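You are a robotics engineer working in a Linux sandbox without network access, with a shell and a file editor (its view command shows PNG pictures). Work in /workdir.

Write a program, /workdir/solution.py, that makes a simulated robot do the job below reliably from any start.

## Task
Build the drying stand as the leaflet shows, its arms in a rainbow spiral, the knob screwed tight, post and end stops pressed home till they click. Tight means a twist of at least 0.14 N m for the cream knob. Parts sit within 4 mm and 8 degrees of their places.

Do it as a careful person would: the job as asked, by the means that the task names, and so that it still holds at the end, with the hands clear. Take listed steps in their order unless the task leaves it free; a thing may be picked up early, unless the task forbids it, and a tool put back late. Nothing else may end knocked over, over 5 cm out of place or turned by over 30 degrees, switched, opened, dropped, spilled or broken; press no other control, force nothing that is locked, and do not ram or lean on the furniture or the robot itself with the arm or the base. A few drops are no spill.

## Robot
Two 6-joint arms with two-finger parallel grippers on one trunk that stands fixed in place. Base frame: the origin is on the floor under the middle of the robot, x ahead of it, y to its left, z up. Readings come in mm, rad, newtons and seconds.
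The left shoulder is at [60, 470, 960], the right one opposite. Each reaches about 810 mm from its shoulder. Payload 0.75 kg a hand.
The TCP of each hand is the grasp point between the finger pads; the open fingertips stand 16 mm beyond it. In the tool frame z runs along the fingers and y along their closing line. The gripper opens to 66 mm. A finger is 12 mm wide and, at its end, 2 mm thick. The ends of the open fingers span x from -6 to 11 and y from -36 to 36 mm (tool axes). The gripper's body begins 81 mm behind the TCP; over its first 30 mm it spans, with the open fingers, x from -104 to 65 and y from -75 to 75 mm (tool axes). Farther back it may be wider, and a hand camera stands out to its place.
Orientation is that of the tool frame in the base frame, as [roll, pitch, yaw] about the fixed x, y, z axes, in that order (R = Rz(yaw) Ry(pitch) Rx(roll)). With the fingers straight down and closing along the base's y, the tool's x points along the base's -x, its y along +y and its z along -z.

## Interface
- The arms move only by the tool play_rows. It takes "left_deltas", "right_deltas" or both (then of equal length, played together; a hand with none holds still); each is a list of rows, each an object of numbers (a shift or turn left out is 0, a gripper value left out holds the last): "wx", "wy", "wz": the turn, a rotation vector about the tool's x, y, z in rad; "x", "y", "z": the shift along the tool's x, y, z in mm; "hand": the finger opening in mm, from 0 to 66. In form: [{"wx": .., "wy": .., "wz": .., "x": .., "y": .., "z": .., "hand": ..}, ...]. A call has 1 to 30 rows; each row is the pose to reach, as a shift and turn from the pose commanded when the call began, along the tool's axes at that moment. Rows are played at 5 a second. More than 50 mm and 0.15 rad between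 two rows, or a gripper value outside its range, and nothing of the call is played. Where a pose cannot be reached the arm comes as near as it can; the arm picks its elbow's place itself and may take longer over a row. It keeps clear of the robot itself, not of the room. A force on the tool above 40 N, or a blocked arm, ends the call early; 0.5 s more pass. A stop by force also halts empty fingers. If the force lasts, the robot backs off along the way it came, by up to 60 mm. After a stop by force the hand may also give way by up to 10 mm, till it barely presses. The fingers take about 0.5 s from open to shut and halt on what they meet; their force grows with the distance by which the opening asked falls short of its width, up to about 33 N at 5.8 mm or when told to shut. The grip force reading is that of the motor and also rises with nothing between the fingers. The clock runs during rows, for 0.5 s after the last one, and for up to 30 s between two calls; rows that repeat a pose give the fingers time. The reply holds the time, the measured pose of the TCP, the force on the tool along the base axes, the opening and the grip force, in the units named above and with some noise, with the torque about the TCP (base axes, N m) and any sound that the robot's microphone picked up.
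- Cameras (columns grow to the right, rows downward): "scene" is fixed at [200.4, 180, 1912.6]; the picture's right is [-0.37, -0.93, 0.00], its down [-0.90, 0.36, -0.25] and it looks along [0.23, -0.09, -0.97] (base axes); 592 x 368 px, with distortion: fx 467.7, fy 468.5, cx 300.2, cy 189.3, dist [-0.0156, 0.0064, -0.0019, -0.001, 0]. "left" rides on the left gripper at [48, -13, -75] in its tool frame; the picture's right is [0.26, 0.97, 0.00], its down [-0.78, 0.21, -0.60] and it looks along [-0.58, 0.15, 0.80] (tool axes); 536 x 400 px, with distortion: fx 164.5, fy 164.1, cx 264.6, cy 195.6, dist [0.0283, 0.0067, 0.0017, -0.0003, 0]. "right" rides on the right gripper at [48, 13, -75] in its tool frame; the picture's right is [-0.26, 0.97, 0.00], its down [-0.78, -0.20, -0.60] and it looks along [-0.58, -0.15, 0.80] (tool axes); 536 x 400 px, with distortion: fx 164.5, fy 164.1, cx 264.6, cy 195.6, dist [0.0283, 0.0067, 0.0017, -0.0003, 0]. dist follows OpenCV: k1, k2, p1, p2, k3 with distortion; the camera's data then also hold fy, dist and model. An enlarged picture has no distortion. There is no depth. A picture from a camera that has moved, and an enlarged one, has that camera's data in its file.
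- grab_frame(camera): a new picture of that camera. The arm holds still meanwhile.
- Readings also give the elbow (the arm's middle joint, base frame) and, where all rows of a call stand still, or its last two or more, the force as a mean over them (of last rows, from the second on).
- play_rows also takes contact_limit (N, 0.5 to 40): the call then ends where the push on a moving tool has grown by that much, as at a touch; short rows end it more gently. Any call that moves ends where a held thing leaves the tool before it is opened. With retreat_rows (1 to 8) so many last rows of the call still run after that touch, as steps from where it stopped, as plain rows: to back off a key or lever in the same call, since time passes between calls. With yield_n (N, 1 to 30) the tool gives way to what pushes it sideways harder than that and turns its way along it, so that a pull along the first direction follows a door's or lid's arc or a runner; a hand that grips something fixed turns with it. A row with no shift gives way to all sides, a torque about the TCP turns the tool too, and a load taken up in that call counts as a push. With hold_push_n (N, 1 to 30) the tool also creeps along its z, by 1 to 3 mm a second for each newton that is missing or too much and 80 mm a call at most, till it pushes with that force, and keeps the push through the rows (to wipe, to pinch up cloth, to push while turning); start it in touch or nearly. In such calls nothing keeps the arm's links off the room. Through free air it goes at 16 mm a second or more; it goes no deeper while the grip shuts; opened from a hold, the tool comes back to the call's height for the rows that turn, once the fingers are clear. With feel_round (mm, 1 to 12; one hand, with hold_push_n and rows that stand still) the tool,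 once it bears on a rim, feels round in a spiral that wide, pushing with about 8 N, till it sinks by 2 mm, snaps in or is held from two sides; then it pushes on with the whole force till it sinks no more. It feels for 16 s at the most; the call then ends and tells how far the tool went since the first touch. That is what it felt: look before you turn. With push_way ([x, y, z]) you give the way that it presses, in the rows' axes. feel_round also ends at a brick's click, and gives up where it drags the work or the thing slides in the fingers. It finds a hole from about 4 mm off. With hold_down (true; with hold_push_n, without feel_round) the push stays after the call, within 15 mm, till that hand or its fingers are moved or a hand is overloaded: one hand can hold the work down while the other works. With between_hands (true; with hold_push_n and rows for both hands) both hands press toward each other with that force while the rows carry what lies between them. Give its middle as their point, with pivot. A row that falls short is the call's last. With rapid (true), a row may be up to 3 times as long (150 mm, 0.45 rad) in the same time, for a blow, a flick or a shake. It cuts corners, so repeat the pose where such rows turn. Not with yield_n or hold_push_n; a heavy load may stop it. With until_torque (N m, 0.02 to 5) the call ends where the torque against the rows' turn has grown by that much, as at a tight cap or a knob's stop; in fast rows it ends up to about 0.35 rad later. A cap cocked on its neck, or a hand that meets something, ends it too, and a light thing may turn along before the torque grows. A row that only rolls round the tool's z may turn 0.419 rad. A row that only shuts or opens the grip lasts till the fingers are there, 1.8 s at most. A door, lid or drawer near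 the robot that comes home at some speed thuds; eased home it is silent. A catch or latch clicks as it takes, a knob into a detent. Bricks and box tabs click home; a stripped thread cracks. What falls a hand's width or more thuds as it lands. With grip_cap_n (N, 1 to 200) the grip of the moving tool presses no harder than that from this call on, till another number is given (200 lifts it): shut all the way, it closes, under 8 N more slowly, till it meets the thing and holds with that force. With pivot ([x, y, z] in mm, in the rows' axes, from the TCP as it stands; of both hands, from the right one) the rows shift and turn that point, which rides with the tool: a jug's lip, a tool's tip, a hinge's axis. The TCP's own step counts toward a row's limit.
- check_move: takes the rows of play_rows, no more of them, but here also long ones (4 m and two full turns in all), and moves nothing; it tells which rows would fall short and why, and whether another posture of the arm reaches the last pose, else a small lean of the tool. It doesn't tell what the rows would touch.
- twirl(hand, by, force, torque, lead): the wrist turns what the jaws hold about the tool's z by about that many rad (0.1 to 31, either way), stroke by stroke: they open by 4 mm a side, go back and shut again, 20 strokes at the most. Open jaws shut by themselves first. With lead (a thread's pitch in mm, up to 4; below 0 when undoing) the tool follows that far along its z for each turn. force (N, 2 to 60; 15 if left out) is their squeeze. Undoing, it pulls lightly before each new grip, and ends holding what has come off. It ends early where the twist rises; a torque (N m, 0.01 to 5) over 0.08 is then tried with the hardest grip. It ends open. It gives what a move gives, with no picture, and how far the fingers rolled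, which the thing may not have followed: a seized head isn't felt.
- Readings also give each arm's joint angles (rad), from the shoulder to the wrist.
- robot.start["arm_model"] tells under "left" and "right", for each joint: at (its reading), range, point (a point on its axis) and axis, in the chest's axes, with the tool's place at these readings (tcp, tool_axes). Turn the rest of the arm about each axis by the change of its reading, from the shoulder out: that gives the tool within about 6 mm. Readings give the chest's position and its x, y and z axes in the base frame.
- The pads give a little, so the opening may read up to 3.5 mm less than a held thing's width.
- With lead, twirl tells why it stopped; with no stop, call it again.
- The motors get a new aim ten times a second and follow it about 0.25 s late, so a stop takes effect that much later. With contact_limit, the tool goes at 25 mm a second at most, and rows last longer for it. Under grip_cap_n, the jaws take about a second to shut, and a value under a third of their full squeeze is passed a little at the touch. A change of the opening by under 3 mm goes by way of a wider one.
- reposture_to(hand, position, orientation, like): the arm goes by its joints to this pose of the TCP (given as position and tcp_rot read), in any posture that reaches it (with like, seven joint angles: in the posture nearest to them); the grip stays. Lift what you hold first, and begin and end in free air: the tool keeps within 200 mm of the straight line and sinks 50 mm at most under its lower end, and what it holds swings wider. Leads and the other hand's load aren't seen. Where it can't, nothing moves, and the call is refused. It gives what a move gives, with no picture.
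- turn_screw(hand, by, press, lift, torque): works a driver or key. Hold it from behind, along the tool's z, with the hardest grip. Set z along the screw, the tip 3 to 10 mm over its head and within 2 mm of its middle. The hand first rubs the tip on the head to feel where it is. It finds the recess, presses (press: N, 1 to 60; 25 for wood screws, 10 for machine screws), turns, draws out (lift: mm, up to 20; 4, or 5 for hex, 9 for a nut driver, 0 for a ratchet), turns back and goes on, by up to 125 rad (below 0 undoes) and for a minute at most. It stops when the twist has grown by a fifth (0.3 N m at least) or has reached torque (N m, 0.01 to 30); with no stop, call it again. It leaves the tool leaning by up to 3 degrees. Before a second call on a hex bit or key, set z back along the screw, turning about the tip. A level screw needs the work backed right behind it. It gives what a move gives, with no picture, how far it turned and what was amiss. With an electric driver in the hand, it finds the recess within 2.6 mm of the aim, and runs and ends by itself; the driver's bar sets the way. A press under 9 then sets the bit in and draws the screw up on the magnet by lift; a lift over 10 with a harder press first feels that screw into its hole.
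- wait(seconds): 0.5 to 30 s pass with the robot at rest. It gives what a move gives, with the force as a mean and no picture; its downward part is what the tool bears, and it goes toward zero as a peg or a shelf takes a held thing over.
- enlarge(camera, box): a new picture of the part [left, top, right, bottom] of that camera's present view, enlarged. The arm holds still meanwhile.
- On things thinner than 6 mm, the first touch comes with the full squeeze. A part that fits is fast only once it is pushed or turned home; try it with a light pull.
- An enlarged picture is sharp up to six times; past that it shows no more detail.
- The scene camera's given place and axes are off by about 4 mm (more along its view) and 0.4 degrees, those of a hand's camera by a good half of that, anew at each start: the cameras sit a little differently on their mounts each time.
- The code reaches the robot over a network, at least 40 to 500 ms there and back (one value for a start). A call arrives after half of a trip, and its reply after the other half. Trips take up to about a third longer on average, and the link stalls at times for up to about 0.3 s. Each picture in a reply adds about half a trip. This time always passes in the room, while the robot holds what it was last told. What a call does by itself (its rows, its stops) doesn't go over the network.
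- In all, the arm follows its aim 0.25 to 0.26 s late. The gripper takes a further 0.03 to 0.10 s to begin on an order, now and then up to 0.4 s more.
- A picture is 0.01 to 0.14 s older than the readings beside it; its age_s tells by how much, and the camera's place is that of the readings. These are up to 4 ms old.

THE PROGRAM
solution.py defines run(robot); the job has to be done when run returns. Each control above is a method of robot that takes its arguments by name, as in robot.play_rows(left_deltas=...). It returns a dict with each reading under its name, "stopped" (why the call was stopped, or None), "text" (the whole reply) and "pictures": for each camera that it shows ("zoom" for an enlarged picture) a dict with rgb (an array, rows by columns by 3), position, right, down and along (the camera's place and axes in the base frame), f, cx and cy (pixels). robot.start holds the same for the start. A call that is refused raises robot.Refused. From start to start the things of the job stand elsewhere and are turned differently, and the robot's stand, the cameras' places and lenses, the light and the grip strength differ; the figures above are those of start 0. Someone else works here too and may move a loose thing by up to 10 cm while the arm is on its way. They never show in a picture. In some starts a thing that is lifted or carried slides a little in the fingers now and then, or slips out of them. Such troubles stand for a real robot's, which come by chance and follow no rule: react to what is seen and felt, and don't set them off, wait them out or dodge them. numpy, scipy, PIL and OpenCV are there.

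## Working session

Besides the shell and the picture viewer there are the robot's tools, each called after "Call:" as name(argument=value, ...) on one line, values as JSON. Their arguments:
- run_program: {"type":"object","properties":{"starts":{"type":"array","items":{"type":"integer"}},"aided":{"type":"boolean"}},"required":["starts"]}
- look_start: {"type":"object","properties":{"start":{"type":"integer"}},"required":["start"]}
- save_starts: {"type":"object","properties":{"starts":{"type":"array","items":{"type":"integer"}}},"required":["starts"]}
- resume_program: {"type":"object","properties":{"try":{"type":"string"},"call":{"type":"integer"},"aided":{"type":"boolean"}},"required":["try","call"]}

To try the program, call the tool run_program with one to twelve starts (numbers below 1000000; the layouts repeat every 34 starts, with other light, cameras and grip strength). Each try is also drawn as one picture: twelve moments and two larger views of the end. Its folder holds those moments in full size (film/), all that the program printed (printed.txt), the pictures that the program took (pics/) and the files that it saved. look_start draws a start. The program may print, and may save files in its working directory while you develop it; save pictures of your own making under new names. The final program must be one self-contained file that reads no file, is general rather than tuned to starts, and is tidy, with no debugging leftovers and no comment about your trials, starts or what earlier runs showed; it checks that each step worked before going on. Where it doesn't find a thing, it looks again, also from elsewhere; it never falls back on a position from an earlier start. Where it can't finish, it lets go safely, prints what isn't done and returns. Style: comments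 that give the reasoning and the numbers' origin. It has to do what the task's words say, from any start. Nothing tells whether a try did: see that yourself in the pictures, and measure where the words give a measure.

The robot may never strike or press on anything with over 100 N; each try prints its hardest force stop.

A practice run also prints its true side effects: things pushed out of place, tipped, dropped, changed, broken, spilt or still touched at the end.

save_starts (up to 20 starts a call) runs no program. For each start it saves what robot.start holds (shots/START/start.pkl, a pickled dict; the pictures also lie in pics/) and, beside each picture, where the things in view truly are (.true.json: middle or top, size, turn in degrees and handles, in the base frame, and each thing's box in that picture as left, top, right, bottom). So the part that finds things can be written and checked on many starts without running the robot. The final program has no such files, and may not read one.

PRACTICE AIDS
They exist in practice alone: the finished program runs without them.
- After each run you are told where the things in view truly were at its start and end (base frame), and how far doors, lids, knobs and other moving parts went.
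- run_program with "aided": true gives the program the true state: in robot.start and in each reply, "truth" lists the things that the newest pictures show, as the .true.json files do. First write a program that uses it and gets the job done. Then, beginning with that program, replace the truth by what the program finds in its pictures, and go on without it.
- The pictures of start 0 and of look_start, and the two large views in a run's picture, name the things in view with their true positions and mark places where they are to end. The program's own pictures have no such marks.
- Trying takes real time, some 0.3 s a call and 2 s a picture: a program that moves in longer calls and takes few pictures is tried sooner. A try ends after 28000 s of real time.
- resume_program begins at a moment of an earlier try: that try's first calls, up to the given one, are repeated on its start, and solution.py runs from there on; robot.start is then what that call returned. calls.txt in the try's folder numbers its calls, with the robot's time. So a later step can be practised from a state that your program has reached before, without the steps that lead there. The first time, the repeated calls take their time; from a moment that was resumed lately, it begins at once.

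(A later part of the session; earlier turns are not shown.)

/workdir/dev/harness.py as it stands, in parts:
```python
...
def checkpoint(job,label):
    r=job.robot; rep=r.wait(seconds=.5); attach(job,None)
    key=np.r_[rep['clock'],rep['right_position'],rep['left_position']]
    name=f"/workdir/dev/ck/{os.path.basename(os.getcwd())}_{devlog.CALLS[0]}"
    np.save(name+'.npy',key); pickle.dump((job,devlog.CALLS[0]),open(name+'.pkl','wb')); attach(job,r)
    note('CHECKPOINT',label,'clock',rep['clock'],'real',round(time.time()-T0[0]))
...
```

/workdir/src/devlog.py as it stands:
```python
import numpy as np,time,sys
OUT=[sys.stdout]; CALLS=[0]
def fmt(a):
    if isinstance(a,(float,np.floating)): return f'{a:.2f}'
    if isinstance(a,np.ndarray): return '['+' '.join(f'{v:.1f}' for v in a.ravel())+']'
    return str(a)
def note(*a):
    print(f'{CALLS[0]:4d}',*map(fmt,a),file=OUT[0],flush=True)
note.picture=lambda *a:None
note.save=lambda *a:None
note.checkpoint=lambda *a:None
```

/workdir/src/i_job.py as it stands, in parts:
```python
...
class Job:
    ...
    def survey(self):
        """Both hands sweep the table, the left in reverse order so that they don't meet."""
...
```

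```bash
cd /workdir; cat src/c_shapes.py src/d_views.py
```

```text
from b_arm import *

# ------------------------------------------------------------------ shapes


class Shape:
    """What a thing looks like: its sharp edges, its round sides, and solids that hide what is behind."""

    def __init__(self):
        self.edges = np.zeros((0, 13))  # point, tangent, the normals of both faces, hollow or not
        self.sides, self.solids, self.blocks = [], [], []

    def block(self, radius, top, a=(0, 0), b=None):
        """Room that the thing takes up: an upright cylinder, drawn out from a to b."""
        self.blocks.append((np.array(a, float), np.array(a if b is None else b, float), radius, top))
        return self

    def distance(self, points):
        """How far points in the shape's own frame are from its blocks; below zero inside."""
        gaps = []
        for a, b, radius, top in self.blocks:
            along = np.clip((points[..., :2] - a) @ (b - a) / ((b - a) @ (b - a) + 1e-9), 0, 1)
            aside = np.linalg.norm(points[..., :2] - a - along[..., None] * (b - a), axis=-1) - radius
            above = np.abs(points[..., 2] - top / 2) - top / 2
            gaps.append(np.where((aside > 0) & (above > 0), np.hypot(aside, above), np.maximum(aside, above)))
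        return np.min(gaps, axis=0)

    def add_edge(self, points, tangent, normal_a, normal_b, hollow=False):
        columns = [np.broadcast_to(v, points.shape) for v in (points, tangent, normal_a, normal_b)]
        self.edges = np.r_[self.edges, np.c_[(*columns, np.full(len(points), float(hollow)))]]

    def line(self, a, b, normal_a=UP, normal_b=UP, step=1.2):
        a, b = np.array(a, float), np.array(b, float)
        length = np.linalg.norm(b - a)
        count = int(np.clip(length / step, 2, 40))  # few on long edges, so that the ends count too
        self.add_edge(a + np.outer((np.arange(count) + 0.5) / count, b - a), (b - a) / length,
                      normal_a, normal_b)
        return self

    def solid(self, corners, inset=0.15):
        """A convex solid, a little inside the true one so that it doesn't hide its own edges."""
        planes = np.unique(ConvexHull(corners).equations.round(4), axis=0)
        self.solids.append((planes[:, :3], planes[:, 3] + inset, np.array(corners, float)))
        return self

    def turned(self, profile, x=0.0, hexagon=False, smooth=(), solid=True):
        """A round body or a hexagon with a flat facing x. The profile (radius, height) runs
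        outwards, up and inwards; its ends only give normals, and smooth names corners with no edge."""
        profile = np.array(profile, float)
        runs = np.diff(profile, axis=0)
        normals = np.c_[runs[:, 1], -runs[:, 0]] / np.linalg.norm(runs, axis=1)[:, None]
        middle = np.array([x, 0.0, 0.0])

        def swept(pair, angle):
            return np.stack(np.broadcast_arrays(pair[0] * np.cos(angle), pair[0] * np.sin(angle), pair[1]), -1)

        flats = np.arange(6) * 60 * DEG
        corners = profile / [np.cos(30 * DEG), 1]
        for i in set(range(1, len(profile) - 1)) - set(smooth):
            if hexagon:
                for a in flats:
                    self.line(swept(corners[i], a - 30 * DEG), swept(corners[i], a + 30 * DEG),
                              swept(normals[i - 1], a), swept(normals[i], a))
            else:
                a = np.linspace(0, 2 * np.pi, int(np.clip(7 * profile[i, 0], 24, 160)), endpoint=False)
                hollow = runs[i - 1, 0] * runs[i, 1] < runs[i - 1, 1] * runs[i, 0]
                self.add_edge(middle + swept(profile[i], a), swept((1, 0), a + np.pi / 2),
                              swept(normals[i - 1], a), swept(normals[i], a), hollow)
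        for i in np.nonzero(runs[:, 1] > 1.3)[0]:
            if hexagon:
                for a in flats:
                    self.line(swept(corners[i], a + 30 * DEG), swept(corners[i + 1], a + 30 * DEG),
                              swept(normals[i], a), swept(normals[i], a + 60 * DEG))
                rings = [swept(p, flats + 30 * DEG) for p in corners[i:i + 2]]
            else:
                self.sides.append((middle, profile[i], profile[i + 1]))
                rings = [middle + swept(p, np.arange(16) * np.pi / 8) for p in profile[i:i + 2]]
            if solid:
                self.solid(np.concatenate(rings))
        return self

    def outline(self, eye):
        """Points and tangents of the edges that face the eye, all in the shape's own frame."""
        sight = eye - self.edges[:, :3]
        sight /= np.linalg.norm(sight, axis=1)[:, None]
        facing = np.stack([(sight * self.edges[:, k:k + 3]).sum(1) for k in (6, 9)])
        seen = np.where(self.edges[:, 12] > 0, facing.min(0) > 0.05, facing.max(0) > 0.02)
        rows = [self.edges[seen, :6]]
        for middle, low, high in self.sides:
            e = eye - middle
            slope = (high[0] - low[0]) / (high[1] - low[1])
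            ratio = (low[0] + slope * (e[2] - low[1])) / max(np.hypot(e[0], e[1]), 1e-6)
            if abs(ratio) < 0.98:
                count = max(int(high[1] - low[1]), 1)
                for a in np.arctan2(e[1], e[0]) + np.array([-1, 1]) * np.arccos(ratio):
                    start, end = (middle + [r * np.cos(a), r * np.sin(a), z] for r, z in (low, high))
                    rows.append(np.c_[start + np.outer((np.arange(count) + 0.5) / count, end - start),
                                      np.tile((end - start) / np.linalg.norm(end - start), (count, 1))])
        rows = np.concatenate(rows)
        rows = rows[~self.hides(rows[:, :3], eye)]
        return rows[:, :3], rows[:, 3:]

    def hides(self, points, eye):
        hidden = np.zeros(len(points), bool)
        for normals, offsets, _ in self.solids:
            height = points @ normals.T + offsets
            rise = normals @ eye + offsets - height
            with np.errstate(divide="ignore", invalid="ignore"):
                crossing = -height / rise
            enters = np.where(rise < 0, crossing, 0).max(1, initial=0)
            hidden |= enters < np.where(rise >= 0, crossing, 1).min(1, initial=1)
        return hidden

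    def middle(self):
        return (self.edges[:, :3].min(0) + self.edges[:, :3].max(0)) / 2

    def radius(self):
        return np.linalg.norm(self.edges[:, :3] - self.middle, axis=1).max()


def box(low, high):
    return np.array(list(itertools.product(*zip(low, high))), float)


# A finger from its tip up, 1 mm larger than it is: the tool's z, its x from and to, its thickness.
FINGER = np.array([(17.5, -7.5, 8.5, 3.2), (-30, -22, 16.5, 22.5), (-38, -25, 18, 24), (-41, -26, 24.5, 25),
                   (-49, -28, 28, 25.5), (-57, -24, 25, 25.5), (-76, -19, 22, 25.5)])


def finger_points(sections, opening):
    """Points round these sections of a finger. Its pad slopes by 4 degrees: shut, only the tips touch."""
    return np.array([(x, opening / 2 + y, z) for z, back, front, thick in sections
                     for x in (back, 0, front) for y in (0.06 * (16 - z) - 0.3, thick)])


def fingers_shape(opening):
    shape = Shape()
    for corners in (finger_points(FINGER[:3], opening), finger_points(FINGER[2:], opening)):
        shape.solid(corners, 0).solid(corners * [1, -1, 1], 0)
    return shape


# The kit, measured in enlarged pictures (mm). Each origin is the middle of the underside.
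ARM_LENGTH, HUB_HEIGHT, PAD_HEIGHT, PEG_TOP = 114.5, 18.0, 12.6, 21.5
BOSS_HEIGHT, POST_LENGTH, STUD_START = 40.0, 214.0, 195.5
MAT_SIZE, MAT_TOP, TABLE_TOP = np.array([360.0, 850.0]), 736.0, 730.0
STUD = [(4, 194), (4, STUD_START), (4, 212.8), (2.9, POST_LENGTH), (0, POST_LENGTH)]
PEG = [(0, 0), (8.7, 0), (8.7, PAD_HEIGHT), (3.15, PAD_HEIGHT), (3.15, 19.5), (2, PEG_TOP), (0, PEG_TOP)]


def arm_shape():
    shape = Shape().turned([(0, 0), (15, 0), (15, 17.3), (14.4, 17.9), (0, 17.9)])
    shape.turned([(9, 17.9), (7.26, 17.9), (7.26, 0)], hexagon=True)
    shape.turned(PEG, x=ARM_LENGTH, smooth=[4])
    for side in (-1, 1):
        shape.line((16, side * 4.1, 12.1), (104, side * 4.1, 12.1), (0, side, 0), UP, step=2)
        shape.line((16, side * 4.1, 0), (104, side * 4.1, 0), (0, side, 0), -UP, step=2)
    shape.block(15, HUB_HEIGHT).block(4.1, 12.1, b=(ARM_LENGTH, 0)).block(8.7, PEG_TOP, (ARM_LENGTH, 0))
    return shape.solid(box((10, -4.1, -0.1), (107, 4.1, 12.1)))


def plate_shape(size, height):
    shape = Shape()
    corners = np.array([(-1, -1, 1), (1, -1, 1), (1, 1, 1), (-1, 1, 1)]) * np.r_[np.divide(size, 2), height]
    for a, b in zip(corners, np.roll(corners, 1, axis=0)):
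        shape.line(a, b, step=2)
    return shape


SHAPES = {
    "foot": Shape().turned([(0, 1.8), (70, 1.8), (70, 11.1), (19, 14), (17.06, 39), (16.06, 40), (0, 40)], smooth=[3])
    .turned([(9, 40), (7.27, 40), (7.27, 35)], hexagon=True).block(70, 13).block(18.5, BOSS_HEIGHT),
    "post": Shape().turned([(0, 0), (5.7, 0), (7, 2), (7, 189), (4.2, STUD_START), (0, STUD_START)], hexagon=True)
    .turned(STUD, smooth=[1]).block(8, 192).block(4, POST_LENGTH),
    "stud": Shape().turned(STUD, smooth=[1]),
    "peg": Shape().turned(PEG, x=ARM_LENGTH, smooth=[4]),
    "dish": Shape().turned([(0, 1.9), (56, 1.9), (57, 18), (53.85, 18), (51.85, 3), (8.6, 3), (8.6, 0)],
                           smooth=[4], solid=False).block(57, 18)
    .solid([(54 * np.cos(a), 54 * np.sin(a), z) for a in np.arange(16) * np.pi / 8 for z in (0, 2.9)]),
    "sleeve": Shape().turned([(8.6, 5), (8.6, 0), (12.4, 0), (13, 0.6), (13, 59.4), (12.4, 60), (8.6, 60), (8.6, 55)])
    .block(13, 60),
    "arm": arm_shape(),
    "collar": Shape().turned([(4.5, 3), (4.5, 0.6), (5.1, 0), (14.4, 0), (15, 0.6), (15, 8.4), (14.4, 9), (5.1, 9),
                              (4.5, 8.4), (4.5, 5)]).block(15, 9),
    "knob": Shape().turned([(0, 1.8), (16.15, 1.8), (16.15, 20), (14.9, 22), (0, 22)], smooth=[2]).block(16.7, 22),
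    "stop": Shape().turned([(0, 1.2), (9.5, 1.2), (9.5, 16), (8.07, 19.5), (0, 19.5)], smooth=[2]).block(9.5, 19.5),
    "socket": Shape().turned([(17.06, 39), (16.06, 40), (7.27, 40)]).turned([(9, 40), (7.27, 40), (7.27, 35)], hexagon=True),
    "cradle": plate_shape((214, 44), 3).block(24, 3, (-90, 0), (90, 0))
    .block(6.5, 25, (-62, -16), (-62, 16)).block(6.5, 25, (62, -16), (62, 16)),
    "mat": plate_shape(MAT_SIZE, 0),
    # The leaflet stands 25 mm or more behind the mat, and low things lie on both sides of it.
    "behind": Shape().block(100, 330, (310, -130), (310, 190)).block(100, 50, (300, -420), (300, 480))
    .block(100, 60, (-50, 575), (150, 575)),
}
from c_shapes import *

# ---------------------------------------------------- pictures and edge fits


class View:
    """A picture of a hand's camera, with the readings at which it was taken."""

    def __init__(self, picture, arm):
        self.arm, self.rgb, self.blurs = arm, picture["rgb"], {}
        self.size = np.array(self.rgb.shape[1::-1])
        self.focal = np.array([picture["f"], picture.get("fy", picture["f"])])
        self.centre = np.array([picture["cx"], picture["cy"]])
        self.distortion = picture.get("dist")
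        self.q = joints_for(shift(*-SHOULDER[arm.side]) @ camera_pose(picture) @ inv(arm.mount))
        self.fingers = fingers_shape(arm.opening)
        self.screens = [(self.fingers, np.eye(4))]  # what rides on the tool and hides things

    def pose(self):
        return self.arm.tool(self.q) @ self.arm.lens()

    def pixels(self, points):
        """Where points given in the camera's frame lie in the picture."""
        x, y = np.moveaxis(points[..., :2] / np.maximum(points[..., 2:], 1e-3), -1, 0)
        if self.distortion is not None:
            k1, k2, p1, p2 = self.distortion[:4]
            x, y = np.clip(x, -3, 3), np.clip(y, -3, 3)
            r2 = x * x + y * y
            gain = 1 + k1 * r2 + k2 * r2 * r2
            x, y = (x * gain + 2 * p1 * x * y + p2 * (r2 + 2 * x * x),
                    y * gain + 2 * p2 * x * y + p1 * (r2 + 2 * y * y))
        return np.stack([x, y], -1) * self.focal + self.centre

    def within(self, pixels, border=3):
        return ((pixels > border) & (pixels < self.size - 1 - border)).all(-1)

    def blurred(self, sigma):
        if sigma not in self.blurs:
            self.blurs[sigma] = cv2.GaussianBlur(self.rgb, (0, 0), sigma)
        return self.blurs[sigma]

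    def open_area(self):
        """255 where neither a finger nor the picture's border is."""
        area = np.full(self.rgb.shape[:2], 255, np.uint8)
        for _, _, corners in self.fingers.solids:
            points = np.concatenate([corners[:, None] * (1 - t) + corners[None] * t for t in (0, 0.25, 0.5)])
            points = carry(inv(self.arm.lens()), points.reshape(-1, 3))
            pixels = np.clip(self.pixels(points[points[:, 2] > 5]), -2e4, 2e4)
            cv2.fillConvexPoly(area, cv2.convexHull(pixels.astype(np.int32)), 0)
        grow = 2 * int(self.focal[0] / 50) + 1
        return cv2.erode(area, np.ones((grow, grow), np.uint8), borderValue=0)

    def sighted(self, shape, pose, others=(), gap=3):
        """The shape's edge points that can be seen, about gap pixels apart; poses are the camera's."""
        points, tangents = shape.outline(inv(pose)[:3, 3])
        near = carry(pose, points)
        pixels = self.pixels(near)
        keep = np.nonzero((near[:, 2] > 15) & self.within(pixels))[0]
        keep = keep[np.unique((pixels[keep] / gap).astype(int) @ [1, 10000], return_index=True)[1]]
        for other, place in [*((s, inv(self.arm.lens()) @ p) for s, p in self.screens), *others]:
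            if len(keep):
                back = inv(place)
                keep = keep[~other.hides(carry(back, near[keep]), back[:3, 3])]
        return points[keep], tangents[keep]

    def edges_across(self, pixels, normals, reach):
        """For each point the four clearest edges along its normal: their offsets and clearness (0 to 1)."""
        offsets, clearness = np.zeros((2, len(pixels), 4))
        levels = np.clip(np.ceil(np.log2(reach / 4)), 0, 4).astype(int)
        for level in np.unique(levels):
            k = levels == level
            step, sigma = ((0.5, 0.7), (0.7, 0.8), (1.0, 1.2), (2.0, 2.0), (3.0, 3.0))[level]
            count = int(4 * 2 ** level / step) + 2
            along = np.arange(-count, count + 1) * step
            lines = []
            for aside in np.array([-1, 0, 1]) * (1.5 * sigma + 0.5):
                xy = (pixels[k] + aside * normals[k, ::-1] * [1, -1])[:, None] + along[:, None] * normals[k, None]
                lines.append(cv2.remap(self.blurred(sigma), xy.astype(np.float32), None,
                                       cv2.INTER_LINEAR if level else cv2.INTER_CUBIC,
                                       borderMode=cv2.BORDER_REPLICATE).astype(np.float32))
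            profile = sum(lines) / 3
            slope = np.linalg.norm(profile[:, 2:] - profile[:, :-2], axis=2) * (sigma + 0.6) / (2 * step)
            # An edge that runs another way also changes the picture along the expected one.
            askew = np.linalg.norm(lines[0] - lines[2], axis=2)[:, 2:-2] * (sigma + 0.6) / (3 * sigma + 1)
            before, here, after = slope[:, :-2], slope[:, 1:-1], slope[:, 2:]
            peak = (here >= before) & (here > after) & (np.abs(along[2:-2]) <= reach[k, None] + step)
            clear = peak * here ** 2 / (here ** 2 + 5 ** 2 + 4 * askew ** 2)  # grain gives slopes up to 5
            place = along[2:-2] + step * np.clip(
                0.5 * (before - after) / np.minimum(before - 2 * here + after, -1e-6), -0.5, 0.5)
            best = np.argsort(-clear, axis=1)[:, :4]
            offsets[k], clearness[k] = np.take_along_axis(place, best, 1), np.take_along_axis(clear, best, 1)
        return offsets, clearness


def in_the_way(shapes, poses, i):
    """The shapes whose bounding balls may hide shape i from the camera."""
    middles = np.array([carry(p, s.middle)[0] for s, p in zip(shapes, poses)])
    far = np.linalg.norm(middles, axis=1)
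    radii = np.array([s.radius for s in shapes])
    cones = np.arcsin(np.minimum(radii / far, 1))
    apart = np.arccos(np.clip(middles @ middles[i] / far / far[i], -1, 1))
    close = (apart < cones + cones[i]) & (far - radii < far[i] + radii[i])
    return [(shapes[k], poses[k]) for k in np.nonzero(close)[0] if k != i and shapes[k].solids]


def fit(views, shapes, model, spread, search=None, rounds=6, wanted=None, start=0.0):
    """Find the numbers x for which the shapes' edges lie on those in the pictures.

    model(x) gives each shape's pose in each camera; spread is how far x may be from zero, and
    search how far the first round looks. Shapes past the first `wanted` only hide others.
    Returns x and, for each view and shape, how many points lie on an edge and how many there are."""
    wanted = wanted or len(shapes)
    x, prior = np.zeros(len(spread)) + start, np.diag(1.0 / np.square(spread))
    search = np.asarray(spread if search is None else search)
    for done in range(rounds):
        poses = model(x)
        if done in (0, rounds // 2):
            slopes = np.array([(model(x + e) - poses) / e.sum() for e in np.diag(spread) * 1e-3])
            sighted = [(v, i, *view.sighted(shapes[i], poses[v, i], in_the_way(shapes, poses[v], i)))
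                       for v, view in enumerate(views) for i in range(wanted) if may_show(view, shapes[i], poses[v, i])]
            sighted = [s for s in sighted if len(s[2]) >= 4]
        if not sighted:
            return x, *np.zeros((2, len(views), wanted))
        found = []
        for v, i, points, tangents in sighted:
            near = carry(poses[v, i], points)
            pixels = views[v].pixels(near)
            moves = (views[v].pixels(near + 0.01 * np.eye(3)[:, None]) - pixels) / 0.01
            normals = np.einsum("kpu,pk->pu", moves, tangents @ poses[v, i, :3, :3].T)[:, ::-1] * [-1, 1]
            normals /= np.linalg.norm(normals, axis=1)[:, None] + 1e-9
            across = np.einsum("kpu,pu->pk", moves, normals)
            rows = (across[:, :, None] * np.c_[points, np.ones(len(points))][:, None]).reshape(-1, 12)
            rows = rows @ slopes[:, v, i, :3].reshape(-1, 12).T
            # The band in which edges count narrows from round to round, down to 0.7 pixels.
            band = 0.7 + np.linalg.norm(rows * search, axis=1) * 0.5 ** done * (done < rounds - 1)
            found.append((rows, band, np.full(len(rows), v * wanted + i),
                          *views[v].edges_across(pixels, normals, np.minimum(2.5 * band + 1, 60))))
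        rows, band, owner, offsets, clearness = (np.concatenate(a) for a in zip(*found))
        step = np.zeros(len(x))
        for narrowing in (1, 0.9, 0.8, 0.7, 0.6, 0.6):
            width = np.maximum(band * narrowing, 0.7)
            votes = clearness * np.exp(-0.5 * ((offsets - (rows @ step)[:, None]) / width[:, None]) ** 2)
            total = votes.sum(1)
            weight = total / (total + 0.15) / (0.6 ** 2 + (width - 0.7) ** 2)
            information = prior + rows.T @ (rows * weight[:, None])
            step = np.linalg.solve(information,
                                   rows.T @ (weight * (votes * offsets).sum(1) / (total + 1e-9)) - prior @ x)
        x = x + step
    hits = (clearness * np.exp(-0.5 * (offsets - (rows @ step)[:, None]) ** 2)).max(1)
    fit.cov = np.linalg.inv(information)  # dev
    return x, *(np.bincount(owner, w, len(views) * wanted).reshape(-1, wanted) for w in (hits, None))


def may_show(view, shape, pose):
    """Is the shape's bounding ball in the picture, and near enough for 2.5 mm a pixel?"""
    middle = carry(pose, shape.middle)[0]
    if np.linalg.norm(middle) < 1.5 * shape.radius:
        return True
    margin = 2 * shape.radius * view.focal[0] / max(middle[2], 1)
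    return (-shape.radius < middle[2] < 2.5 * view.focal[0] + shape.radius
            and view.within(view.pixels(middle), -margin))
```

```bash
cd /workdir; cat kl; cat /tmp/ed.py; ls dev; cat dev/kn.py | head -30; nproc; free -g
```

```text
#!/bin/bash
cut -c1-135 /workdir/runs/$1_start*/log.txt | grep -v -E "settle|  move |  sync " | sed 's/ tool .*-5[0-9.]* / z /; s/ q6 [-0-9.]*//; s/M \[[-0-9.]* [-0-9.]* /M /; s/ lag6 [-0-9.]*//; s/\]//g'
def sub(f,a,b,n=1):
    f='/workdir/src/'+f; s=open(f).read(); assert a in s,(f,a); open(f,'w').write(s.replace(a,b,n))
def cut(f,a,b,new):
    f='/workdir/src/'+f; s=open(f).read(); i=s.index(a); j=s.index(b,i+1) if b else len(s); open(f,'w').write(s[:i]+new+s[j:])
__pycache__
ba.pkl
cal0.pkl
circ.py
ck
dims.json
ed.py
harness.py
kin.py
kn.py
lg
ov.py
script.py
shapes0.py
t1.py
t10.py
t11.py
t12.py
t13.py
t14.py
t15.py
t16.py
t17.py
t18.py
t19.py
t2.py
t20.py
t21.py
t22.py
t23.py
t24.py
t3.py
t4.py
t5.py
t6.py
t7.py
t8.py
t9.py
tools.py
vis.py
from harness import *
def roll(R,angle,step=.4,hold=1,**o):
    n=int(np.ceil(abs(angle)/step)); rows=[{'wz':angle*(k+1)/n} for k in range(n)]+[{'wz':angle}]*hold
    rep=R.robot.play_rows(right_deltas=rows,**o); return R.played(rep,R.aim+[0,0,0,0,0,angle])
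def st(R,l,n=0):
    M=[R.moment]
    for k in range(n): R.read(R.robot.wait(seconds=.5)); M.append(R.moment)
    note(l,'q6 %.4f'%R.q[5],'lag6 %.1f'%((R.aim-R.q)[5]*1000),'M',np.mean(M,0)*100,'F',R.force,'open',R.opening,R.robot.last['right_gripper_force'],'tool',R.tool()[:3,3])
def look(job):
    R=job.right; part=job.parts['knob']; seat=job.temp[0]
    v=R.picture(ball(carry(seat,[0,0,10]),28))
    m,a,b=refine([v],[(part.shape,part.pose)],shift(*part.middle),[2,2,2,.003,.003,.01],[1,1,1,.001,.001,0]); part.pose=shift(*(m@part.pose)[:3,3])
    note('fit',a,(part.pose-seat)[:3,3]); note.picture(v,[(part.shape,part.pose)],'knob')
def back(job):
    R=job.right; part=job.parts['knob']
    R.fingers(48); R.load=None; roll(R,-2.7-R.q[5]); look(job)
    goal=shift(*(carry(part.pose,[0,0,15])[0]-carry(R.tool(),[0,0,5])[0]))@R.tool()
    R.settle(goal,np.array([0,0,5.]),.6)
def push(R,F,a=0,n=2,**o):
    g=R.rest(R.q)+R.lag(R.q,[0,0,-F],TIP); g[5]=R.aim[5]+a
    R.play([g]*n,**o)
def regrip(job,q6,cap=10,F=16):
    R=job.right; part=job.parts['knob']
    R.play([R.rest(R.q)]*2); R.fingers(48); roll(R,q6-R.q[5]); look(job); tr(job)
    goal=shift(*(carry(part.pose,[0,0,15])[0]-carry(R.tool(),[0,0,5])[0]))@R.tool()
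    R.settle(goal,np.array([0,0,5.]),.6)
    R.play([R.aim]*6,0,grip_cap_n=cap); st(R,'shut')
    push(R,F); st(R,'push')
def tr(job):
    t=job.robot.truth or []
2
               total        used        free      shared  buff/cache   available
Mem:               3           0           3           0           0           3
Swap:              0           0           0
```

```bash
cd /workdir; cat > dev/script.py <<'E'
from harness import *
import resource
def script(job):
    print('t0',time.strftime('%T'))
    job.survey()
    u=resource.getrusage(resource.RUSAGE_SELF)
    print('t1',time.strftime('%T'),'cpu',round(u.ru_utime),'MB',u.ru_maxrss//1024,'lost',[p.name for p in job.parts.values() if p.state=='lost'])
    note.checkpoint(job,'surveyed')
E
cat dev/tools.py | head -60
```

```text
import sys,pickle,json,glob,time
sys.path.insert(0,'/workdir/src')
from d_views import *
np.set_printoptions(precision=2,suppress=True,linewidth=190)
def grid(ims,cols,out='/tmp/a.png',scale=1):
    h=max(i.shape[0] for i in ims);w=max(i.shape[1] for i in ims)
    M=np.zeros(((len(ims)+cols-1)//cols*h,cols*w,3),np.uint8)
    for k,i in enumerate(ims): M[k//cols*h:k//cols*h+i.shape[0],k%cols*w:k%cols*w+i.shape[1]]=i
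    cv2.imwrite(out,M if scale==1 else cv2.resize(M,None,fx=scale,fy=scale,interpolation=cv2.INTER_AREA))
def draw(view,items,cam=False,mask=True,text=None):
    im=view.rgb[...,::-1].copy(); C=np.eye(4) if cam else inv(view.pose())
    shapes=[s for s,_ in items]; poses=[C@p for _,p in items]
    for i,(s,p) in enumerate(zip(shapes,poses)):
        P,_=view.sighted(s,p,in_the_way(shapes,poses,i),gap=5)
        for u in view.pixels(carry(p,P)) if len(P) else []: cv2.circle(im,tuple(np.round(u*8).astype(int)),5,(255,0,255),-1,cv2.LINE_AA,3)
    if mask: cv2.drawContours(im,cv2.findContours(view.open_area,cv2.RETR_LIST,cv2.CHAIN_APPROX_SIMPLE)[0],-1,(0,120,0),1)
    if text: cv2.putText(im,text,(5,390),0,.5,(0,255,255),1,cv2.LINE_AA)
    return im
def load_survey(s,run='011'):
    st,log=pickle.load(open(f'/workdir/runs/{run}_start{s}/survey.pkl','rb'))
    R=type('R',(),{'start':st}); arms={k:Arm(R,k) for k in ('right','left')}; views=[]
    for side,q,op,ps in log:
        a=arms[side]; a.q,a.opening=q,op
        for p in ps: p['rgb']=cv2.imdecode(p['rgb'],1); views.append(View(p,a))
    return arms,views,st['truth']
STARTS=(0,1,2,3,5,8,11,14,17,19)
def revive(rec):
    side,errors,mount,d,op,png,items=rec
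    a=Arm.__new__(Arm); a.side,a.errors,a.mount,a.opening,a.q=side,errors,mount,op,d['q']
    v=View.__new__(View); v.__dict__.update(d); v.arm=a; v.rgb=cv2.imdecode(png,1); v.blurs={}; v.fingers=fingers_shape(op); v.screens=[(v.fingers,np.eye(4))]
    return v,[(SHAPES[k],p) for k,p in items]
def rundir(n): return sorted(glob.glob(f'/workdir/runs/{n}*'))[0]
def shot(run,call): return revive(pickle.load(open(f'{rundir(run)}/ov/{int(call):04d}.pkl','rb')))
```

Call:
run_program(starts=[4,6,7,9,10,12])

```text
start 4: the program ran to its end; ended at 87 s after 66 calls; force stops 0; side effects: none; picture: runs/057_start4/film.png
truly, at the start (base frame, mm): cream stand foot middle [463.0, 156.0, 756.0], turned -169.0 degrees; white drip dish middle [531.0, 332.0, 745.0], turned -105.0 degrees; white sleeve middle [529.0, 511.0, 766.0], turned 16.0 degrees; red stand arm middle [338.0, -237.0, 747.0], turned -95.0 degrees; orange stand arm middle [268.0, 388.0, 747.0], turned 72.0 degrees; yellow stand arm middle [410.0, -180.0, 747.0], turned -90.0 degrees; green stand arm middle [410.0, 360.0, 747.0], turned 90.0 degrees; blue stand arm middle [280.0, -180.0, 747.0], turned -90.0 degrees; purple stand arm middle [345.0, 360.0, 747.0], turned 90.0 degrees; steel collar middle [468.0, -55.0, 740.0], turned 41.0 degrees; steel post middle [280.0, 83.0, 755.0], turned 177.0 degrees; white end stop middle [485.0, -110.0, 746.0], turned -90.0 degrees; white end stop middle [485.0, -160.0, 746.0], turned -90.0 degrees; white end stop middle [485.0, -210.0, 746.0], turned -90.0 degrees; white end stop middle [545.0, -110.0, 746.0], turned -90.0 degrees; white end stop middle [545.0, -160.0, 746.0], turned -90.0 degrees
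truly, at the end (base frame, mm): cream stand foot middle [463.0, 156.0, 756.0], turned -169.0 degrees; white drip dish middle [531.0, 332.0, 745.0], turned -105.0 degrees; white sleeve middle [529.0, 511.0, 766.0], turned 16.0 degrees; red stand arm middle [338.0, -237.0, 747.0], turned -95.0 degrees; orange stand arm middle [268.0, 388.0, 747.0], turned 72.0 degrees; yellow stand arm middle [410.0, -180.0, 747.0], turned -90.0 degrees; green stand arm middle [410.0, 360.0, 747.0], turned 90.0 degrees; blue stand arm middle [280.0, -180.0, 747.0], turned -90.0 degrees; purple stand arm middle [345.0, 360.0, 747.0], turned 90.0 degrees; steel collar middle [468.0, -55.0, 740.0], turned 41.0 degrees; steel post middle [280.0, 83.0, 755.0], turned 177.0 degrees; white end stop middle [485.0, -110.0, 746.0], turned -90.0 degrees; white end stop middle [485.0, -160.0, 746.0], turned -90.0 degrees; white end stop middle [485.0, -210.0, 746.0], turned -90.0 degrees; white end stop middle [545.0, -110.0, 746.0], turned -90.0 degrees; white end stop middle [545.0, -160.0, 746.0], turned -90.0 degrees
t0 09:39:17
t1 09:41:28 cpu 31 MB 420 lost []

start 6: the program ran to its end; ended at 90 s after 66 calls; force stops 0; side effects: none; picture: runs/057_start6/film.png
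truly, at the start (base frame, mm): cream stand foot middle [526.0, 80.0, 756.0], turned 105.0 degrees; white drip dish middle [582.0, 406.0, 745.0], turned -84.0 degrees; white sleeve middle [346.0, 274.0, 766.0], turned -20.0 degrees; red stand arm middle [345.0, -180.0, 747.0], turned -90.0 degrees; orange stand arm middle [280.0, 360.0, 747.0], turned 90.0 degrees; yellow stand arm middle [410.0, -180.0, 747.0], turned -90.0 degrees; green stand arm middle [450.0, 221.0, 747.0], turned 6.0 degrees; blue stand arm middle [253.0, -196.0, 747.0], turned -69.0 degrees; purple stand arm middle [343.0, 392.0, 747.0], turned 81.0 degrees; steel collar middle [317.0, -50.0, 740.0], turned 110.0 degrees; steel post middle [280.0, 83.0, 755.0], turned 177.0 degrees; white end stop middle [485.0, -110.0, 746.0], turned -90.0 degrees; white end stop middle [485.0, -160.0, 746.0], turned -90.0 degrees; white end stop middle [485.0, -210.0, 746.0], turned -90.0 degrees; white end stop middle [545.0, -110.0, 746.0], turned -90.0 degrees; white end stop middle [545.0, -160.0, 746.0], turned -90.0 degrees
truly, at the end (base frame, mm): cream stand foot middle [526.0, 80.0, 756.0], turned 105.0 degrees; white drip dish middle [582.0, 406.0, 745.0], turned -84.0 degrees; white sleeve middle [346.0, 274.0, 766.0], turned -20.0 degrees; red stand arm middle [345.0, -180.0, 747.0], turned -90.0 degrees; orange stand arm middle [280.0, 360.0, 747.0], turned 90.0 degrees; yellow stand arm middle [410.0, -180.0, 747.0], turned -90.0 degrees; green stand arm middle [450.0, 221.0, 747.0], turned 6.0 degrees; blue stand arm middle [253.0, -196.0, 747.0], turned -69.0 degrees; purple stand arm middle [343.0, 392.0, 747.0], turned 81.0 degrees; steel collar middle [317.0, -50.0, 740.0], turned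 110.0 degrees; steel post middle [280.0, 83.0, 755.0], turned 177.0 degrees; white end stop middle [485.0, -110.0, 746.0], turned -90.0 degrees; white end stop middle [485.0, -160.0, 746.0], turned -90.0 degrees; white end stop middle [485.0, -210.0, 746.0], turned -90.0 degrees; white end stop middle [545.0, -110.0, 746.0], turned -90.0 degrees; white end stop middle [545.0, -160.0, 746.0], turned -90.0 degrees
t0 09:39:35
t1 09:41:49 cpu 30 MB 395 lost []

start 7: the program ran to its end; ended at 90 s after 66 calls; force stops 0; side effects: none; picture: runs/057_start7/film.png
truly, at the start (base frame, mm): cream stand foot middle [538.0, 177.0, 756.0], turned -93.0 degrees; white drip dish middle [576.0, 441.0, 745.0], turned 157.0 degrees; white sleeve middle [472.0, 311.0, 766.0], turned 159.0 degrees; red stand arm middle [345.0, -180.0, 747.0], turned -90.0 degrees; orange stand arm middle [356.0, 483.0, 747.0], turned 21.0 degrees; yellow stand arm middle [410.0, -180.0, 747.0], turned -90.0 degrees; green stand arm middle [387.0, 155.0, 747.0], turned 72.0 degrees; blue stand arm middle [239.0, -169.0, 747.0], turned -79.0 degrees; purple stand arm middle [323.0, 319.0, 747.0], turned 118.0 degrees; steel collar middle [538.0, -4.0, 740.0], turned 10.0 degrees; steel post middle [280.0, 83.0, 755.0], turned 177.0 degrees; white end stop middle [485.0, -110.0, 746.0], turned -90.0 degrees; white end stop middle [485.0, -160.0, 746.0], turned -90.0 degrees; white end stop middle [467.0, -211.0, 746.0], turned 163.0 degrees; white end stop middle [545.0, -110.0, 746.0], turned -90.0 degrees; white end stop middle [545.0, -160.0, 746.0], turned -90.0 degrees
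truly, at the end (base frame, mm): cream stand foot middle [538.0, 177.0, 756.0], turned -93.0 degrees; white drip dish middle [576.0, 441.0, 745.0], turned 157.0 degrees; white sleeve middle [472.0, 311.0, 766.0], turned 159.0 degrees; red stand arm middle [345.0, -180.0, 747.0], turned -90.0 degrees; orange stand arm middle [356.0, 483.0, 747.0], turned 21.0 degrees; yellow stand arm middle [410.0, -180.0, 747.0], turned -90.0 degrees; green stand arm middle [387.0, 155.0, 747.0], turned 72.0 degrees; blue stand arm middle [239.0, -169.0, 747.0], turned -79.0 degrees; purple stand arm middle [323.0, 319.0, 747.0], turned 118.0 degrees; steel collar middle [538.0, -4.0, 740.0], turned 10.0 degrees; steel post middle [280.0, 83.0, 755.0], turned 177.0 degrees; white end stop middle [485.0, -110.0, 746.0], turned -90.0 degrees; white end stop middle [485.0, -160.0, 746.0], turned -90.0 degrees; white end stop middle [467.0, -211.0, 746.0], turned 163.0 degrees; white end stop middle [545.0, -110.0, 746.0], turned -90.0 degrees; white end stop middle [545.0, -160.0, 746.0], turned -90.0 degrees
t0 09:39:17
t1 09:41:45 cpu 36 MB 399 lost []

start 9: the program ran to its end; ended at 89 s after 66 calls; force stops 0; side effects: none; picture: runs/057_start9/film.png
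truly, at the start (base frame, mm): cream stand foot middle [551.0, 118.0, 756.0], turned 177.0 degrees; white drip dish middle [622.0, 430.0, 745.0], turned -22.0 degrees; white sleeve middle [623.0, -30.0, 766.0], turned -73.0 degrees; red stand arm middle [395.0, -180.0, 747.0], turned -90.0 degrees; orange stand arm middle [299.0, 388.0, 747.0], turned 103.0 degrees; yellow stand arm middle [326.0, -239.0, 747.0], turned -91.0 degrees; green stand arm middle [460.0, 360.0, 747.0], turned 90.0 degrees; blue stand arm middle [337.0, -75.0, 747.0], turned 175.0 degrees; purple stand arm middle [340.0, 264.0, 747.0], turned -159.0 degrees; steel collar middle [588.0, -262.0, 740.0], turned 81.0 degrees; steel post middle [330.0, 83.0, 755.0], turned 177.0 degrees; white end stop middle [517.0, -51.0, 746.0], turned -100.0 degrees; white end stop middle [535.0, -160.0, 746.0], turned -90.0 degrees; white end stop middle [535.0, -210.0, 746.0], turned -90.0 degrees; white end stop middle [595.0, -110.0, 746.0], turned -90.0 degrees; white end stop middle [595.0, -160.0, 746.0], turned -90.0 degrees
truly, at the end (base frame, mm): cream stand foot middle [551.0, 118.0, 756.0], turned 177.0 degrees; white drip dish middle [622.0, 430.0, 745.0], turned -22.0 degrees; white sleeve middle [623.0, -30.0, 766.0], turned -73.0 degrees; red stand arm middle [395.0, -180.0, 747.0], turned -90.0 degrees; orange stand arm middle [299.0, 388.0, 747.0], turned 103.0 degrees; yellow stand arm middle [326.0, -239.0, 747.0], turned -91.0 degrees; green stand arm middle [460.0, 360.0, 747.0], turned 90.0 degrees; blue stand arm middle [337.0, -75.0, 747.0], turned 175.0 degrees; purple stand arm middle [340.0, 264.0, 747.0], turned -159.0 degrees; steel collar middle [588.0, -262.0, 740.0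], turned 81.0 degrees; steel post middle [330.0, 83.0, 755.0], turned 177.0 degrees; white end stop middle [517.0, -51.0, 746.0], turned -100.0 degrees; white end stop middle [535.0, -160.0, 746.0], turned -90.0 degrees; white end stop middle [535.0, -210.0, 746.0], turned -90.0 degrees; white end stop middle [595.0, -110.0, 746.0], turned -90.0 degrees; white end stop middle [595.0, -160.0, 746.0], turned -90.0 degrees
t0 09:39:33
t1 09:41:51 cpu 32 MB 396 lost ['sleeve']

start 10: the program ran to its end; ended at 100 s after 66 calls; force stops 0; side effects: none; picture: runs/057_start10/film.png
truly, at the start (base frame, mm): cream stand foot middle [476.0, 69.0, 756.0], turned -59.0 degrees; white drip dish middle [480.0, 464.0, 745.0], turned -106.0 degrees; white sleeve middle [583.0, 427.0, 766.0], turned -124.0 degrees; red stand arm middle [345.0, -180.0, 747.0], turned -90.0 degrees; orange stand arm middle [280.0, 360.0, 747.0], turned 90.0 degrees; yellow stand arm middle [410.0, -180.0, 747.0], turned -90.0 degrees; green stand arm middle [430.0, 277.0, 747.0], turned 126.0 degrees; blue stand arm middle [280.0, -180.0, 747.0], turned -90.0 degrees; purple stand arm middle [337.0, 369.0, 747.0], turned -87.0 degrees; steel collar middle [375.0, -349.0, 738.0], turned -141.0 degrees; steel post middle [280.0, 83.0, 755.0], turned 176.0 degrees; white end stop middle [485.0, -110.0, 746.0], turned -90.0 degrees; white end stop middle [485.0, -160.0, 746.0], turned -90.0 degrees; white end stop middle [485.0, -210.0, 746.0], turned -90.0 degrees; white end stop middle [545.0, -110.0, 746.0], turned -90.0 degrees; white end stop middle [545.0, -160.0, 746.0], turned -90.0 degrees
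truly, at the end (base frame, mm): cream stand foot middle [476.0, 69.0, 756.0], turned -59.0 degrees; white drip dish middle [480.0, 464.0, 745.0], turned -106.0 degrees; white sleeve middle [583.0, 427.0, 766.0], turned -124.0 degrees; red stand arm middle [345.0, -180.0, 747.0], turned -90.0 degrees; orange stand arm middle [280.0, 360.0, 747.0], turned 90.0 degrees; yellow stand arm middle [410.0, -180.0, 747.0], turned -90.0 degrees; green stand arm middle [430.0, 277.0, 747.0], turned 126.0 degrees; blue stand arm middle [280.0, -180.0, 747.0], turned -90.0 degrees; purple stand arm middle [337.0, 369.0, 747.0], turned -87.0 degrees; steel collar middle [375.0, -349.0, 738.0], turned -141.0 degrees; steel post middle [280.0, 83.0, 755.0], turned 176.0 degrees; white end stop middle [485.0, -110.0, 746.0], turned -90.0 degrees; white end stop middle [485.0, -160.0, 746.0], turned -90.0 degrees; white end stop middle [485.0, -210.0, 746.0], turned -90.0 degrees; white end stop middle [545.0, -110.0, 746.0], turned -90.0 degrees; white end stop middle [545.0, -160.0, 746.0], turned -90.0 degrees
t0 09:39:16
t1 09:41:47 cpu 36 MB 397 lost []

start 12: the program ran to its end; ended at 106 s after 66 calls; force stops 0; side effects: none; picture: runs/057_start12/film.png
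truly, at the start (base frame, mm): cream stand foot middle [537.0, 4.0, 756.0], turned 161.0 degrees; white drip dish middle [601.0, 433.0, 745.0], turned -63.0 degrees; white sleeve middle [392.0, 261.0, 766.0], turned 16.0 degrees; red stand arm middle [395.0, -180.0, 747.0], turned -90.0 degrees; orange stand arm middle [330.0, 360.0, 747.0], turned 90.0 degrees; yellow stand arm middle [460.0, -180.0, 747.0], turned -90.0 degrees; green stand arm middle [443.0, 462.0, 747.0], turned 178.0 degrees; blue stand arm middle [286.0, -222.0, 747.0], turned 83.0 degrees; purple stand arm middle [395.0, 360.0, 747.0], turned 90.0 degrees; steel collar middle [500.0, -347.0, 739.0], turned 146.0 degrees; steel post middle [330.0, 83.0, 755.0], turned 176.0 degrees; white end stop middle [535.0, -110.0, 746.0], turned -90.0 degrees; white end stop middle [535.0, -160.0, 746.0], turned -90.0 degrees; white end stop middle [535.0, -210.0, 746.0], turned -90.0 degrees; white end stop middle [595.0, -110.0, 746.0], turned -90.0 degrees; white end stop middle [595.0, -160.0, 746.0], turned -90.0 degrees
truly, at the end (base frame, mm): cream stand foot middle [537.0, 4.0, 756.0], turned 161.0 degrees; white drip dish middle [601.0, 433.0, 745.0], turned -63.0 degrees; white sleeve middle [392.0, 261.0, 766.0], turned 16.0 degrees; red stand arm middle [395.0, -180.0, 747.0], turned -90.0 degrees; orange stand arm middle [330.0, 360.0, 747.0], turned 90.0 degrees; yellow stand arm middle [460.0, -180.0, 747.0], turned -90.0 degrees; green stand arm middle [443.0, 462.0, 747.0], turned 178.0 degrees; blue stand arm middle [286.0, -222.0, 747.0], turned 83.0 degrees; purple stand arm middle [395.0, 360.0, 747.0], turned 90.0 degrees; steel collar middle [500.0, -347.0, 739.0], turned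 146.0 degrees; steel post middle [330.0, 83.0, 755.0], turned 176.0 degrees; white end stop middle [535.0, -110.0, 746.0], turned -90.0 degrees; white end stop middle [535.0, -160.0, 746.0], turned -90.0 degrees; white end stop middle [535.0, -210.0, 746.0], turned -90.0 degrees; white end stop middle [595.0, -110.0, 746.0], turned -90.0 degrees; white end stop middle [595.0, -160.0, 746.0], turned -90.0 degrees
t0 09:39:17
t1 09:41:43 cpu 30 MB 403 lost []
```

```bash
cd /workdir; free -m; cat src/e_finding.py; grep -h -E "rejected|sleeve" runs/057_start9/log.txt; ls runs/057_start9 runs/057_start9/pics | head -20; ls shots
```

```text
               total        used        free      shared  buff/cache   available
Mem:            3984         351        3409          13         449        3632
Swap:              0           0           0
from d_views import *

# ------------------------------------------------------- finding the parts
# The leaflet's order of the arms, bottom first, with their hues in degrees.
HUES = {"red": 0, "orange": 27, "yellow": 50, "green": 135, "blue": 210, "purple": 270}
CELL = 1.5  # mm a pixel in top views
WHOLE_TABLE = np.array([[150.0, -850.0], [850.0, 700.0]])


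class TopView:
    """Pictures laid onto the table, rows along x and columns along y."""

    def __init__(self, region, floor=lambda x, y: MAT_TOP + 0 * x):
        self.corner = np.array(region[0], float)
        self.size = (np.ceil((np.array(region[1]) - self.corner) / CELL / 4) * 4).astype(int)
        # Projected at every fourth cell, and filled in between.
        self.x, self.y = np.meshgrid(*[c + CELL * (np.arange(0, n, 4) + 1.5) for c, n in zip(self.corner, self.size)],
                                     indexing="ij")
        self.floor = floor(self.x, self.y)

    def lay(self, view, height):
        """The part of the map that the view shows, its colours at that height, and their worth."""
        camera = view.pose()
        near = carry(inv(camera), np.stack([self.x, self.y, self.floor + height], -1))
        pixels = view.pixels(near)
        steep = (camera[2, 3] - self.floor - height) / np.linalg.norm(near, axis=-1)
        coarse = near[..., 2] / view.focal[0] / np.maximum(steep, 0.05)  # mm a pixel
        worth = view.within(pixels, 0) * (near[..., 2] > 20) * (steep > 0.4) * steep ** 2 / (1 + (coarse / 1.5) ** 4)
        rows, columns = np.nonzero(worth > 0.01)
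        if len(rows) < 20:
            return None
        part = np.s_[rows.min():rows.max() + 1, columns.min():columns.max() + 1]
        pixels, worth = (cv2.resize(a[part].astype(np.float32), None, fx=4, fy=4) for a in (pixels, worth))
        sigma = float(np.clip(np.round(0.8 * CELL / np.median(coarse[rows, columns])) / 2, 0.5, 4))
        colours = cv2.remap(view.blurred(sigma), pixels, None, cv2.INTER_LINEAR)
        worth *= cv2.erode(cv2.remap(view.open_area, pixels, None, cv2.INTER_NEAREST), np.ones((3, 3))) > 0
        return tuple(slice(4 * s.start, 4 * s.stop) for s in part), colours, worth

    def colours(self, views, height=0.0):
        total = np.zeros((*self.size, 4), np.float32)
        for part, colours, worth in filter(None, (self.lay(v, height) for v in views)):
            total[part] += np.dstack([colours * worth[..., None], worth])
        return (total[..., :3] / (total[..., 3:] + 1e-6)).astype(np.uint8)

    def edges(self, views, height):
        """Edges that all pictures show at this height, as vectors of twice their direction."""
        total = np.zeros((*self.size, 3), np.float32)
        for part, colours, worth in filter(None, (self.lay(v, height) for v in views)):
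            along_x, along_y = (cv2.Sobel(colours, cv2.CV_32F, *d, scale=1 / 8) for d in ((0, 1), (1, 0)))
            xx, yy, xy = ((a * b) @ np.ones(3, np.float32)
                          for a, b in ((along_x, along_x), (along_y, along_y), (along_x, along_y)))
            gain = worth / (xx + yy + 8 ** 2)
            total[part] += np.dstack([(xx - yy) * gain, 2 * xy * gain, worth])
        return total[..., :2] / (total[..., 2:] + 0.02)

    def matches(self, edges, shape, rest, height, headings):
        """The best places and headings for the shape's outline from above, lying as rest says."""
        points, tangents = shape.outline(inv(rest)[:3, :3] @ [0, 0, 1e4])
        points, tangents = carry(rest, points), tangents @ rest[:3, :3].T
        keep = (np.abs(points[:, 2] - height) < 7.5) & (np.abs(tangents[:, 2]) < 0.5)
        points, directions = points[keep], np.arctan2(tangents[keep, 1], tangents[keep, 0]) + np.pi / 2
        middle = np.r_[(points.min(0) + points.max(0))[:2] / 2, 0]
        half = int(np.linalg.norm((points - middle)[:, :2], axis=1).max() / CELL) + 2
        best, angles = np.full(self.size, -1.0, np.float32), np.zeros(self.size)
        for angle in headings:
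            cells = np.round(carry(turn(2, angle), points - middle)[:, :2] / CELL).astype(int) + half
            cells, first = np.unique(cells, axis=0, return_index=True)
            score = 0
            for k, wave in enumerate((np.cos, np.sin)):
                kernel = np.zeros((2 * half + 1,) * 2, np.float32)
                kernel[tuple(cells.T)] = wave(2 * (directions[first] + angle)) / len(cells)
                score = score + cv2.filter2D(edges[..., k], -1, kernel, borderType=cv2.BORDER_CONSTANT)
            angles[score > best] = angle
            best = np.maximum(best, score)
        found = []
        for _ in range(40):
            cell = np.unravel_index(best.argmax(), best.shape)
            found.append((best[cell], shift(*(self.corner + CELL * np.array(cell))) @ turn(2, angles[cell])
                          @ shift(*-middle) @ rest))
            cv2.circle(best, (int(cell[1]), int(cell[0])), 8, -1, -1)
        return found


def hue_and_depth(colours):
    hue, saturation, value = cv2.split(cv2.cvtColor(colours, cv2.COLOR_RGB2HSV))
    return hue * 2.0, saturation / 255, value


def align_roughly(arms, views):
    """First estimate of the arms' errors: a spot on the table must lie alike in all pictures."""
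    top, sift, height = TopView(WHOLE_TABLE), cv2.SIFT_create(300, contrastThreshold=0.02), 8.0
    spots, looks, source = [], [], []
    for k, view in enumerate(views):
        laid = top.lay(view, height)
        if laid:
            part, colours, worth = laid
            inner = cv2.erode((worth > 0.02).astype(np.uint8), np.ones((7, 7)), borderValue=0)
            keys, descriptors = sift.detectAndCompute(colours.max(2), inner)
            for key, descriptor in zip(keys, [] if descriptors is None else descriptors):
                cell = np.array(key.pt[::-1]) + [part[0].start, part[1].start]
                spots.append([*(top.corner + CELL * cell), MAT_TOP + height, key.size, key.angle])
                looks.append(descriptor / np.linalg.norm(descriptor))
                source.append(k)
    spots, looks, source = np.array(spots), np.array(looks), np.array(source)
    # The readings are off by up to 6 degrees, which is some 40 mm on the table for either picture.
    likeness = looks @ looks.T * ((cdist(spots[:, :2], spots[:, :2]) < 80) & (source[:, None] < source))
    one, two = np.nonzero(likeness > 0.85)
    alike = ((np.abs(np.log(spots[one, 3] / spots[two, 3])) < 0.3) & (np.abs(wrap(spots[one, 4] - spots[two, 4], 360)) < 20)
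             & (cdist(*[[v.q for v in views]] * 2)[source[one], source[two]] > 0.1))
    one, two = one[alike], two[alike]
    if len(one) < 40:
        raise Trouble("the pictures have too little in common")
    model = joint_model(arms, views, [np.eye(4)])
    spread = np.tile(ERROR_SPREAD, len(arms))
    near = carry(model(np.r_[0 * spread, 0, 0, 0])[source, 0], spots[:, None, :3])

    def misses(x):
        cameras = inv(model(np.r_[x * spread, 0, 0, 0])[:, 0])[source]
        eyes, points = cameras[:, :3, 3], carry(cameras, near)[:, 0]
        places = eyes + (points - eyes) * (MAT_TOP + height - eyes[:, 2:]) / (points - eyes)[:, 2:]
        return (places[one] - places[two])[:, :2]

    x = np.zeros(len(spread))
    for tolerance in (40, 30, 20, 14, 10, 7, 5, 4, 3, 3):
        off = misses(x)
        slopes = np.stack([(misses(x + e) - off) / 1e-3 for e in np.eye(len(x)) * 1e-3], -1)
        weights = 1 / (1 + (off ** 2).sum(1) / tolerance ** 2) ** 2 / (3 + tolerance) ** 2
        x -= np.linalg.solve(np.eye(len(x)) + np.einsum("p,pui,puj->ij", weights, slopes, slopes),
                             x + np.einsum("p,pui,pu->i", weights, slopes, off))
    model(np.r_[x * spread, 0, 0, 0], adopt=True)


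def joint_model(arms, views, poses):
    """The model for fitting each arm's errors together with a shift and turn of each flat-lying thing."""
    count = len(arms) * len(ERROR_SPREAD)
    owner = np.array([arms.index(view.arm) for view in views])
    q, poses = np.array([view.q for view in views]), np.array(poses)

    def model(x, adopt=False):
        errors, moves = x[:count].reshape(len(arms), -1), x[count:].reshape(-1, 3).T
        moved = turn(2, moves[2]) @ poses
        moved[:, :3, 3] = poses[:, :3, 3] + np.c_[moves[0], moves[1], 0 * moves[0]]
        cameras = np.zeros((len(views), 4, 4))
        for k, arm in enumerate(arms):
            cameras[owner == k] = arm.tool(q[owner == k], errors[k]) @ arm.lens(errors[k])
            if adopt:
                arm.errors = errors[k]
        return moved if adopt else inv(cameras)[:, None] @ moved
    return model


def align_finely(arms, views, shapes, poses, slack):
    """Fit the arms' errors and the poses of flat-lying things to all edges in all pictures."""
    model = joint_model(arms, views, poses)
    spread = np.r_[np.tile(ERROR_SPREAD, len(arms)), np.tile([10, 10, 0.1], len(poses))]
    search = slack * np.r_[np.tile(ERROR_SPREAD, len(arms)) / 12, np.tile([1, 1, 0.01], len(poses))]
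    start = np.r_[np.ravel([arm.errors for arm in arms]), np.zeros(3 * len(poses))]
    return model(fit(views, shapes, model, spread, search, start=start)[0], adopt=True)
  65 rejected dish 0.44 [613.5 437.6 731.9]
  65 rejected arm 0.45 [323.4 -183.6 729.4]
  65 rejected arm 0.44 [390.8 -125.7 730.9]
  65 rejected arm 0.42 [322.5 -183.8 731.3]
  65 rejected post 0.74 [327.5 -0.9 754.6]
runs/057_start9:
calls.txt
film
film.png
log.txt
pics
printed.txt
solution.py
survey_65.pkl

runs/057_start9/pics:
000_left.json
000_left.png
000_right.json
000_right.png
000_scene.json
000_scene.png
005_right.json
005_right.png
006_zoom.json
0
1
10
11
12
13
14
15
16
17
18
19
2
3
4
5
6
7
8
9
```

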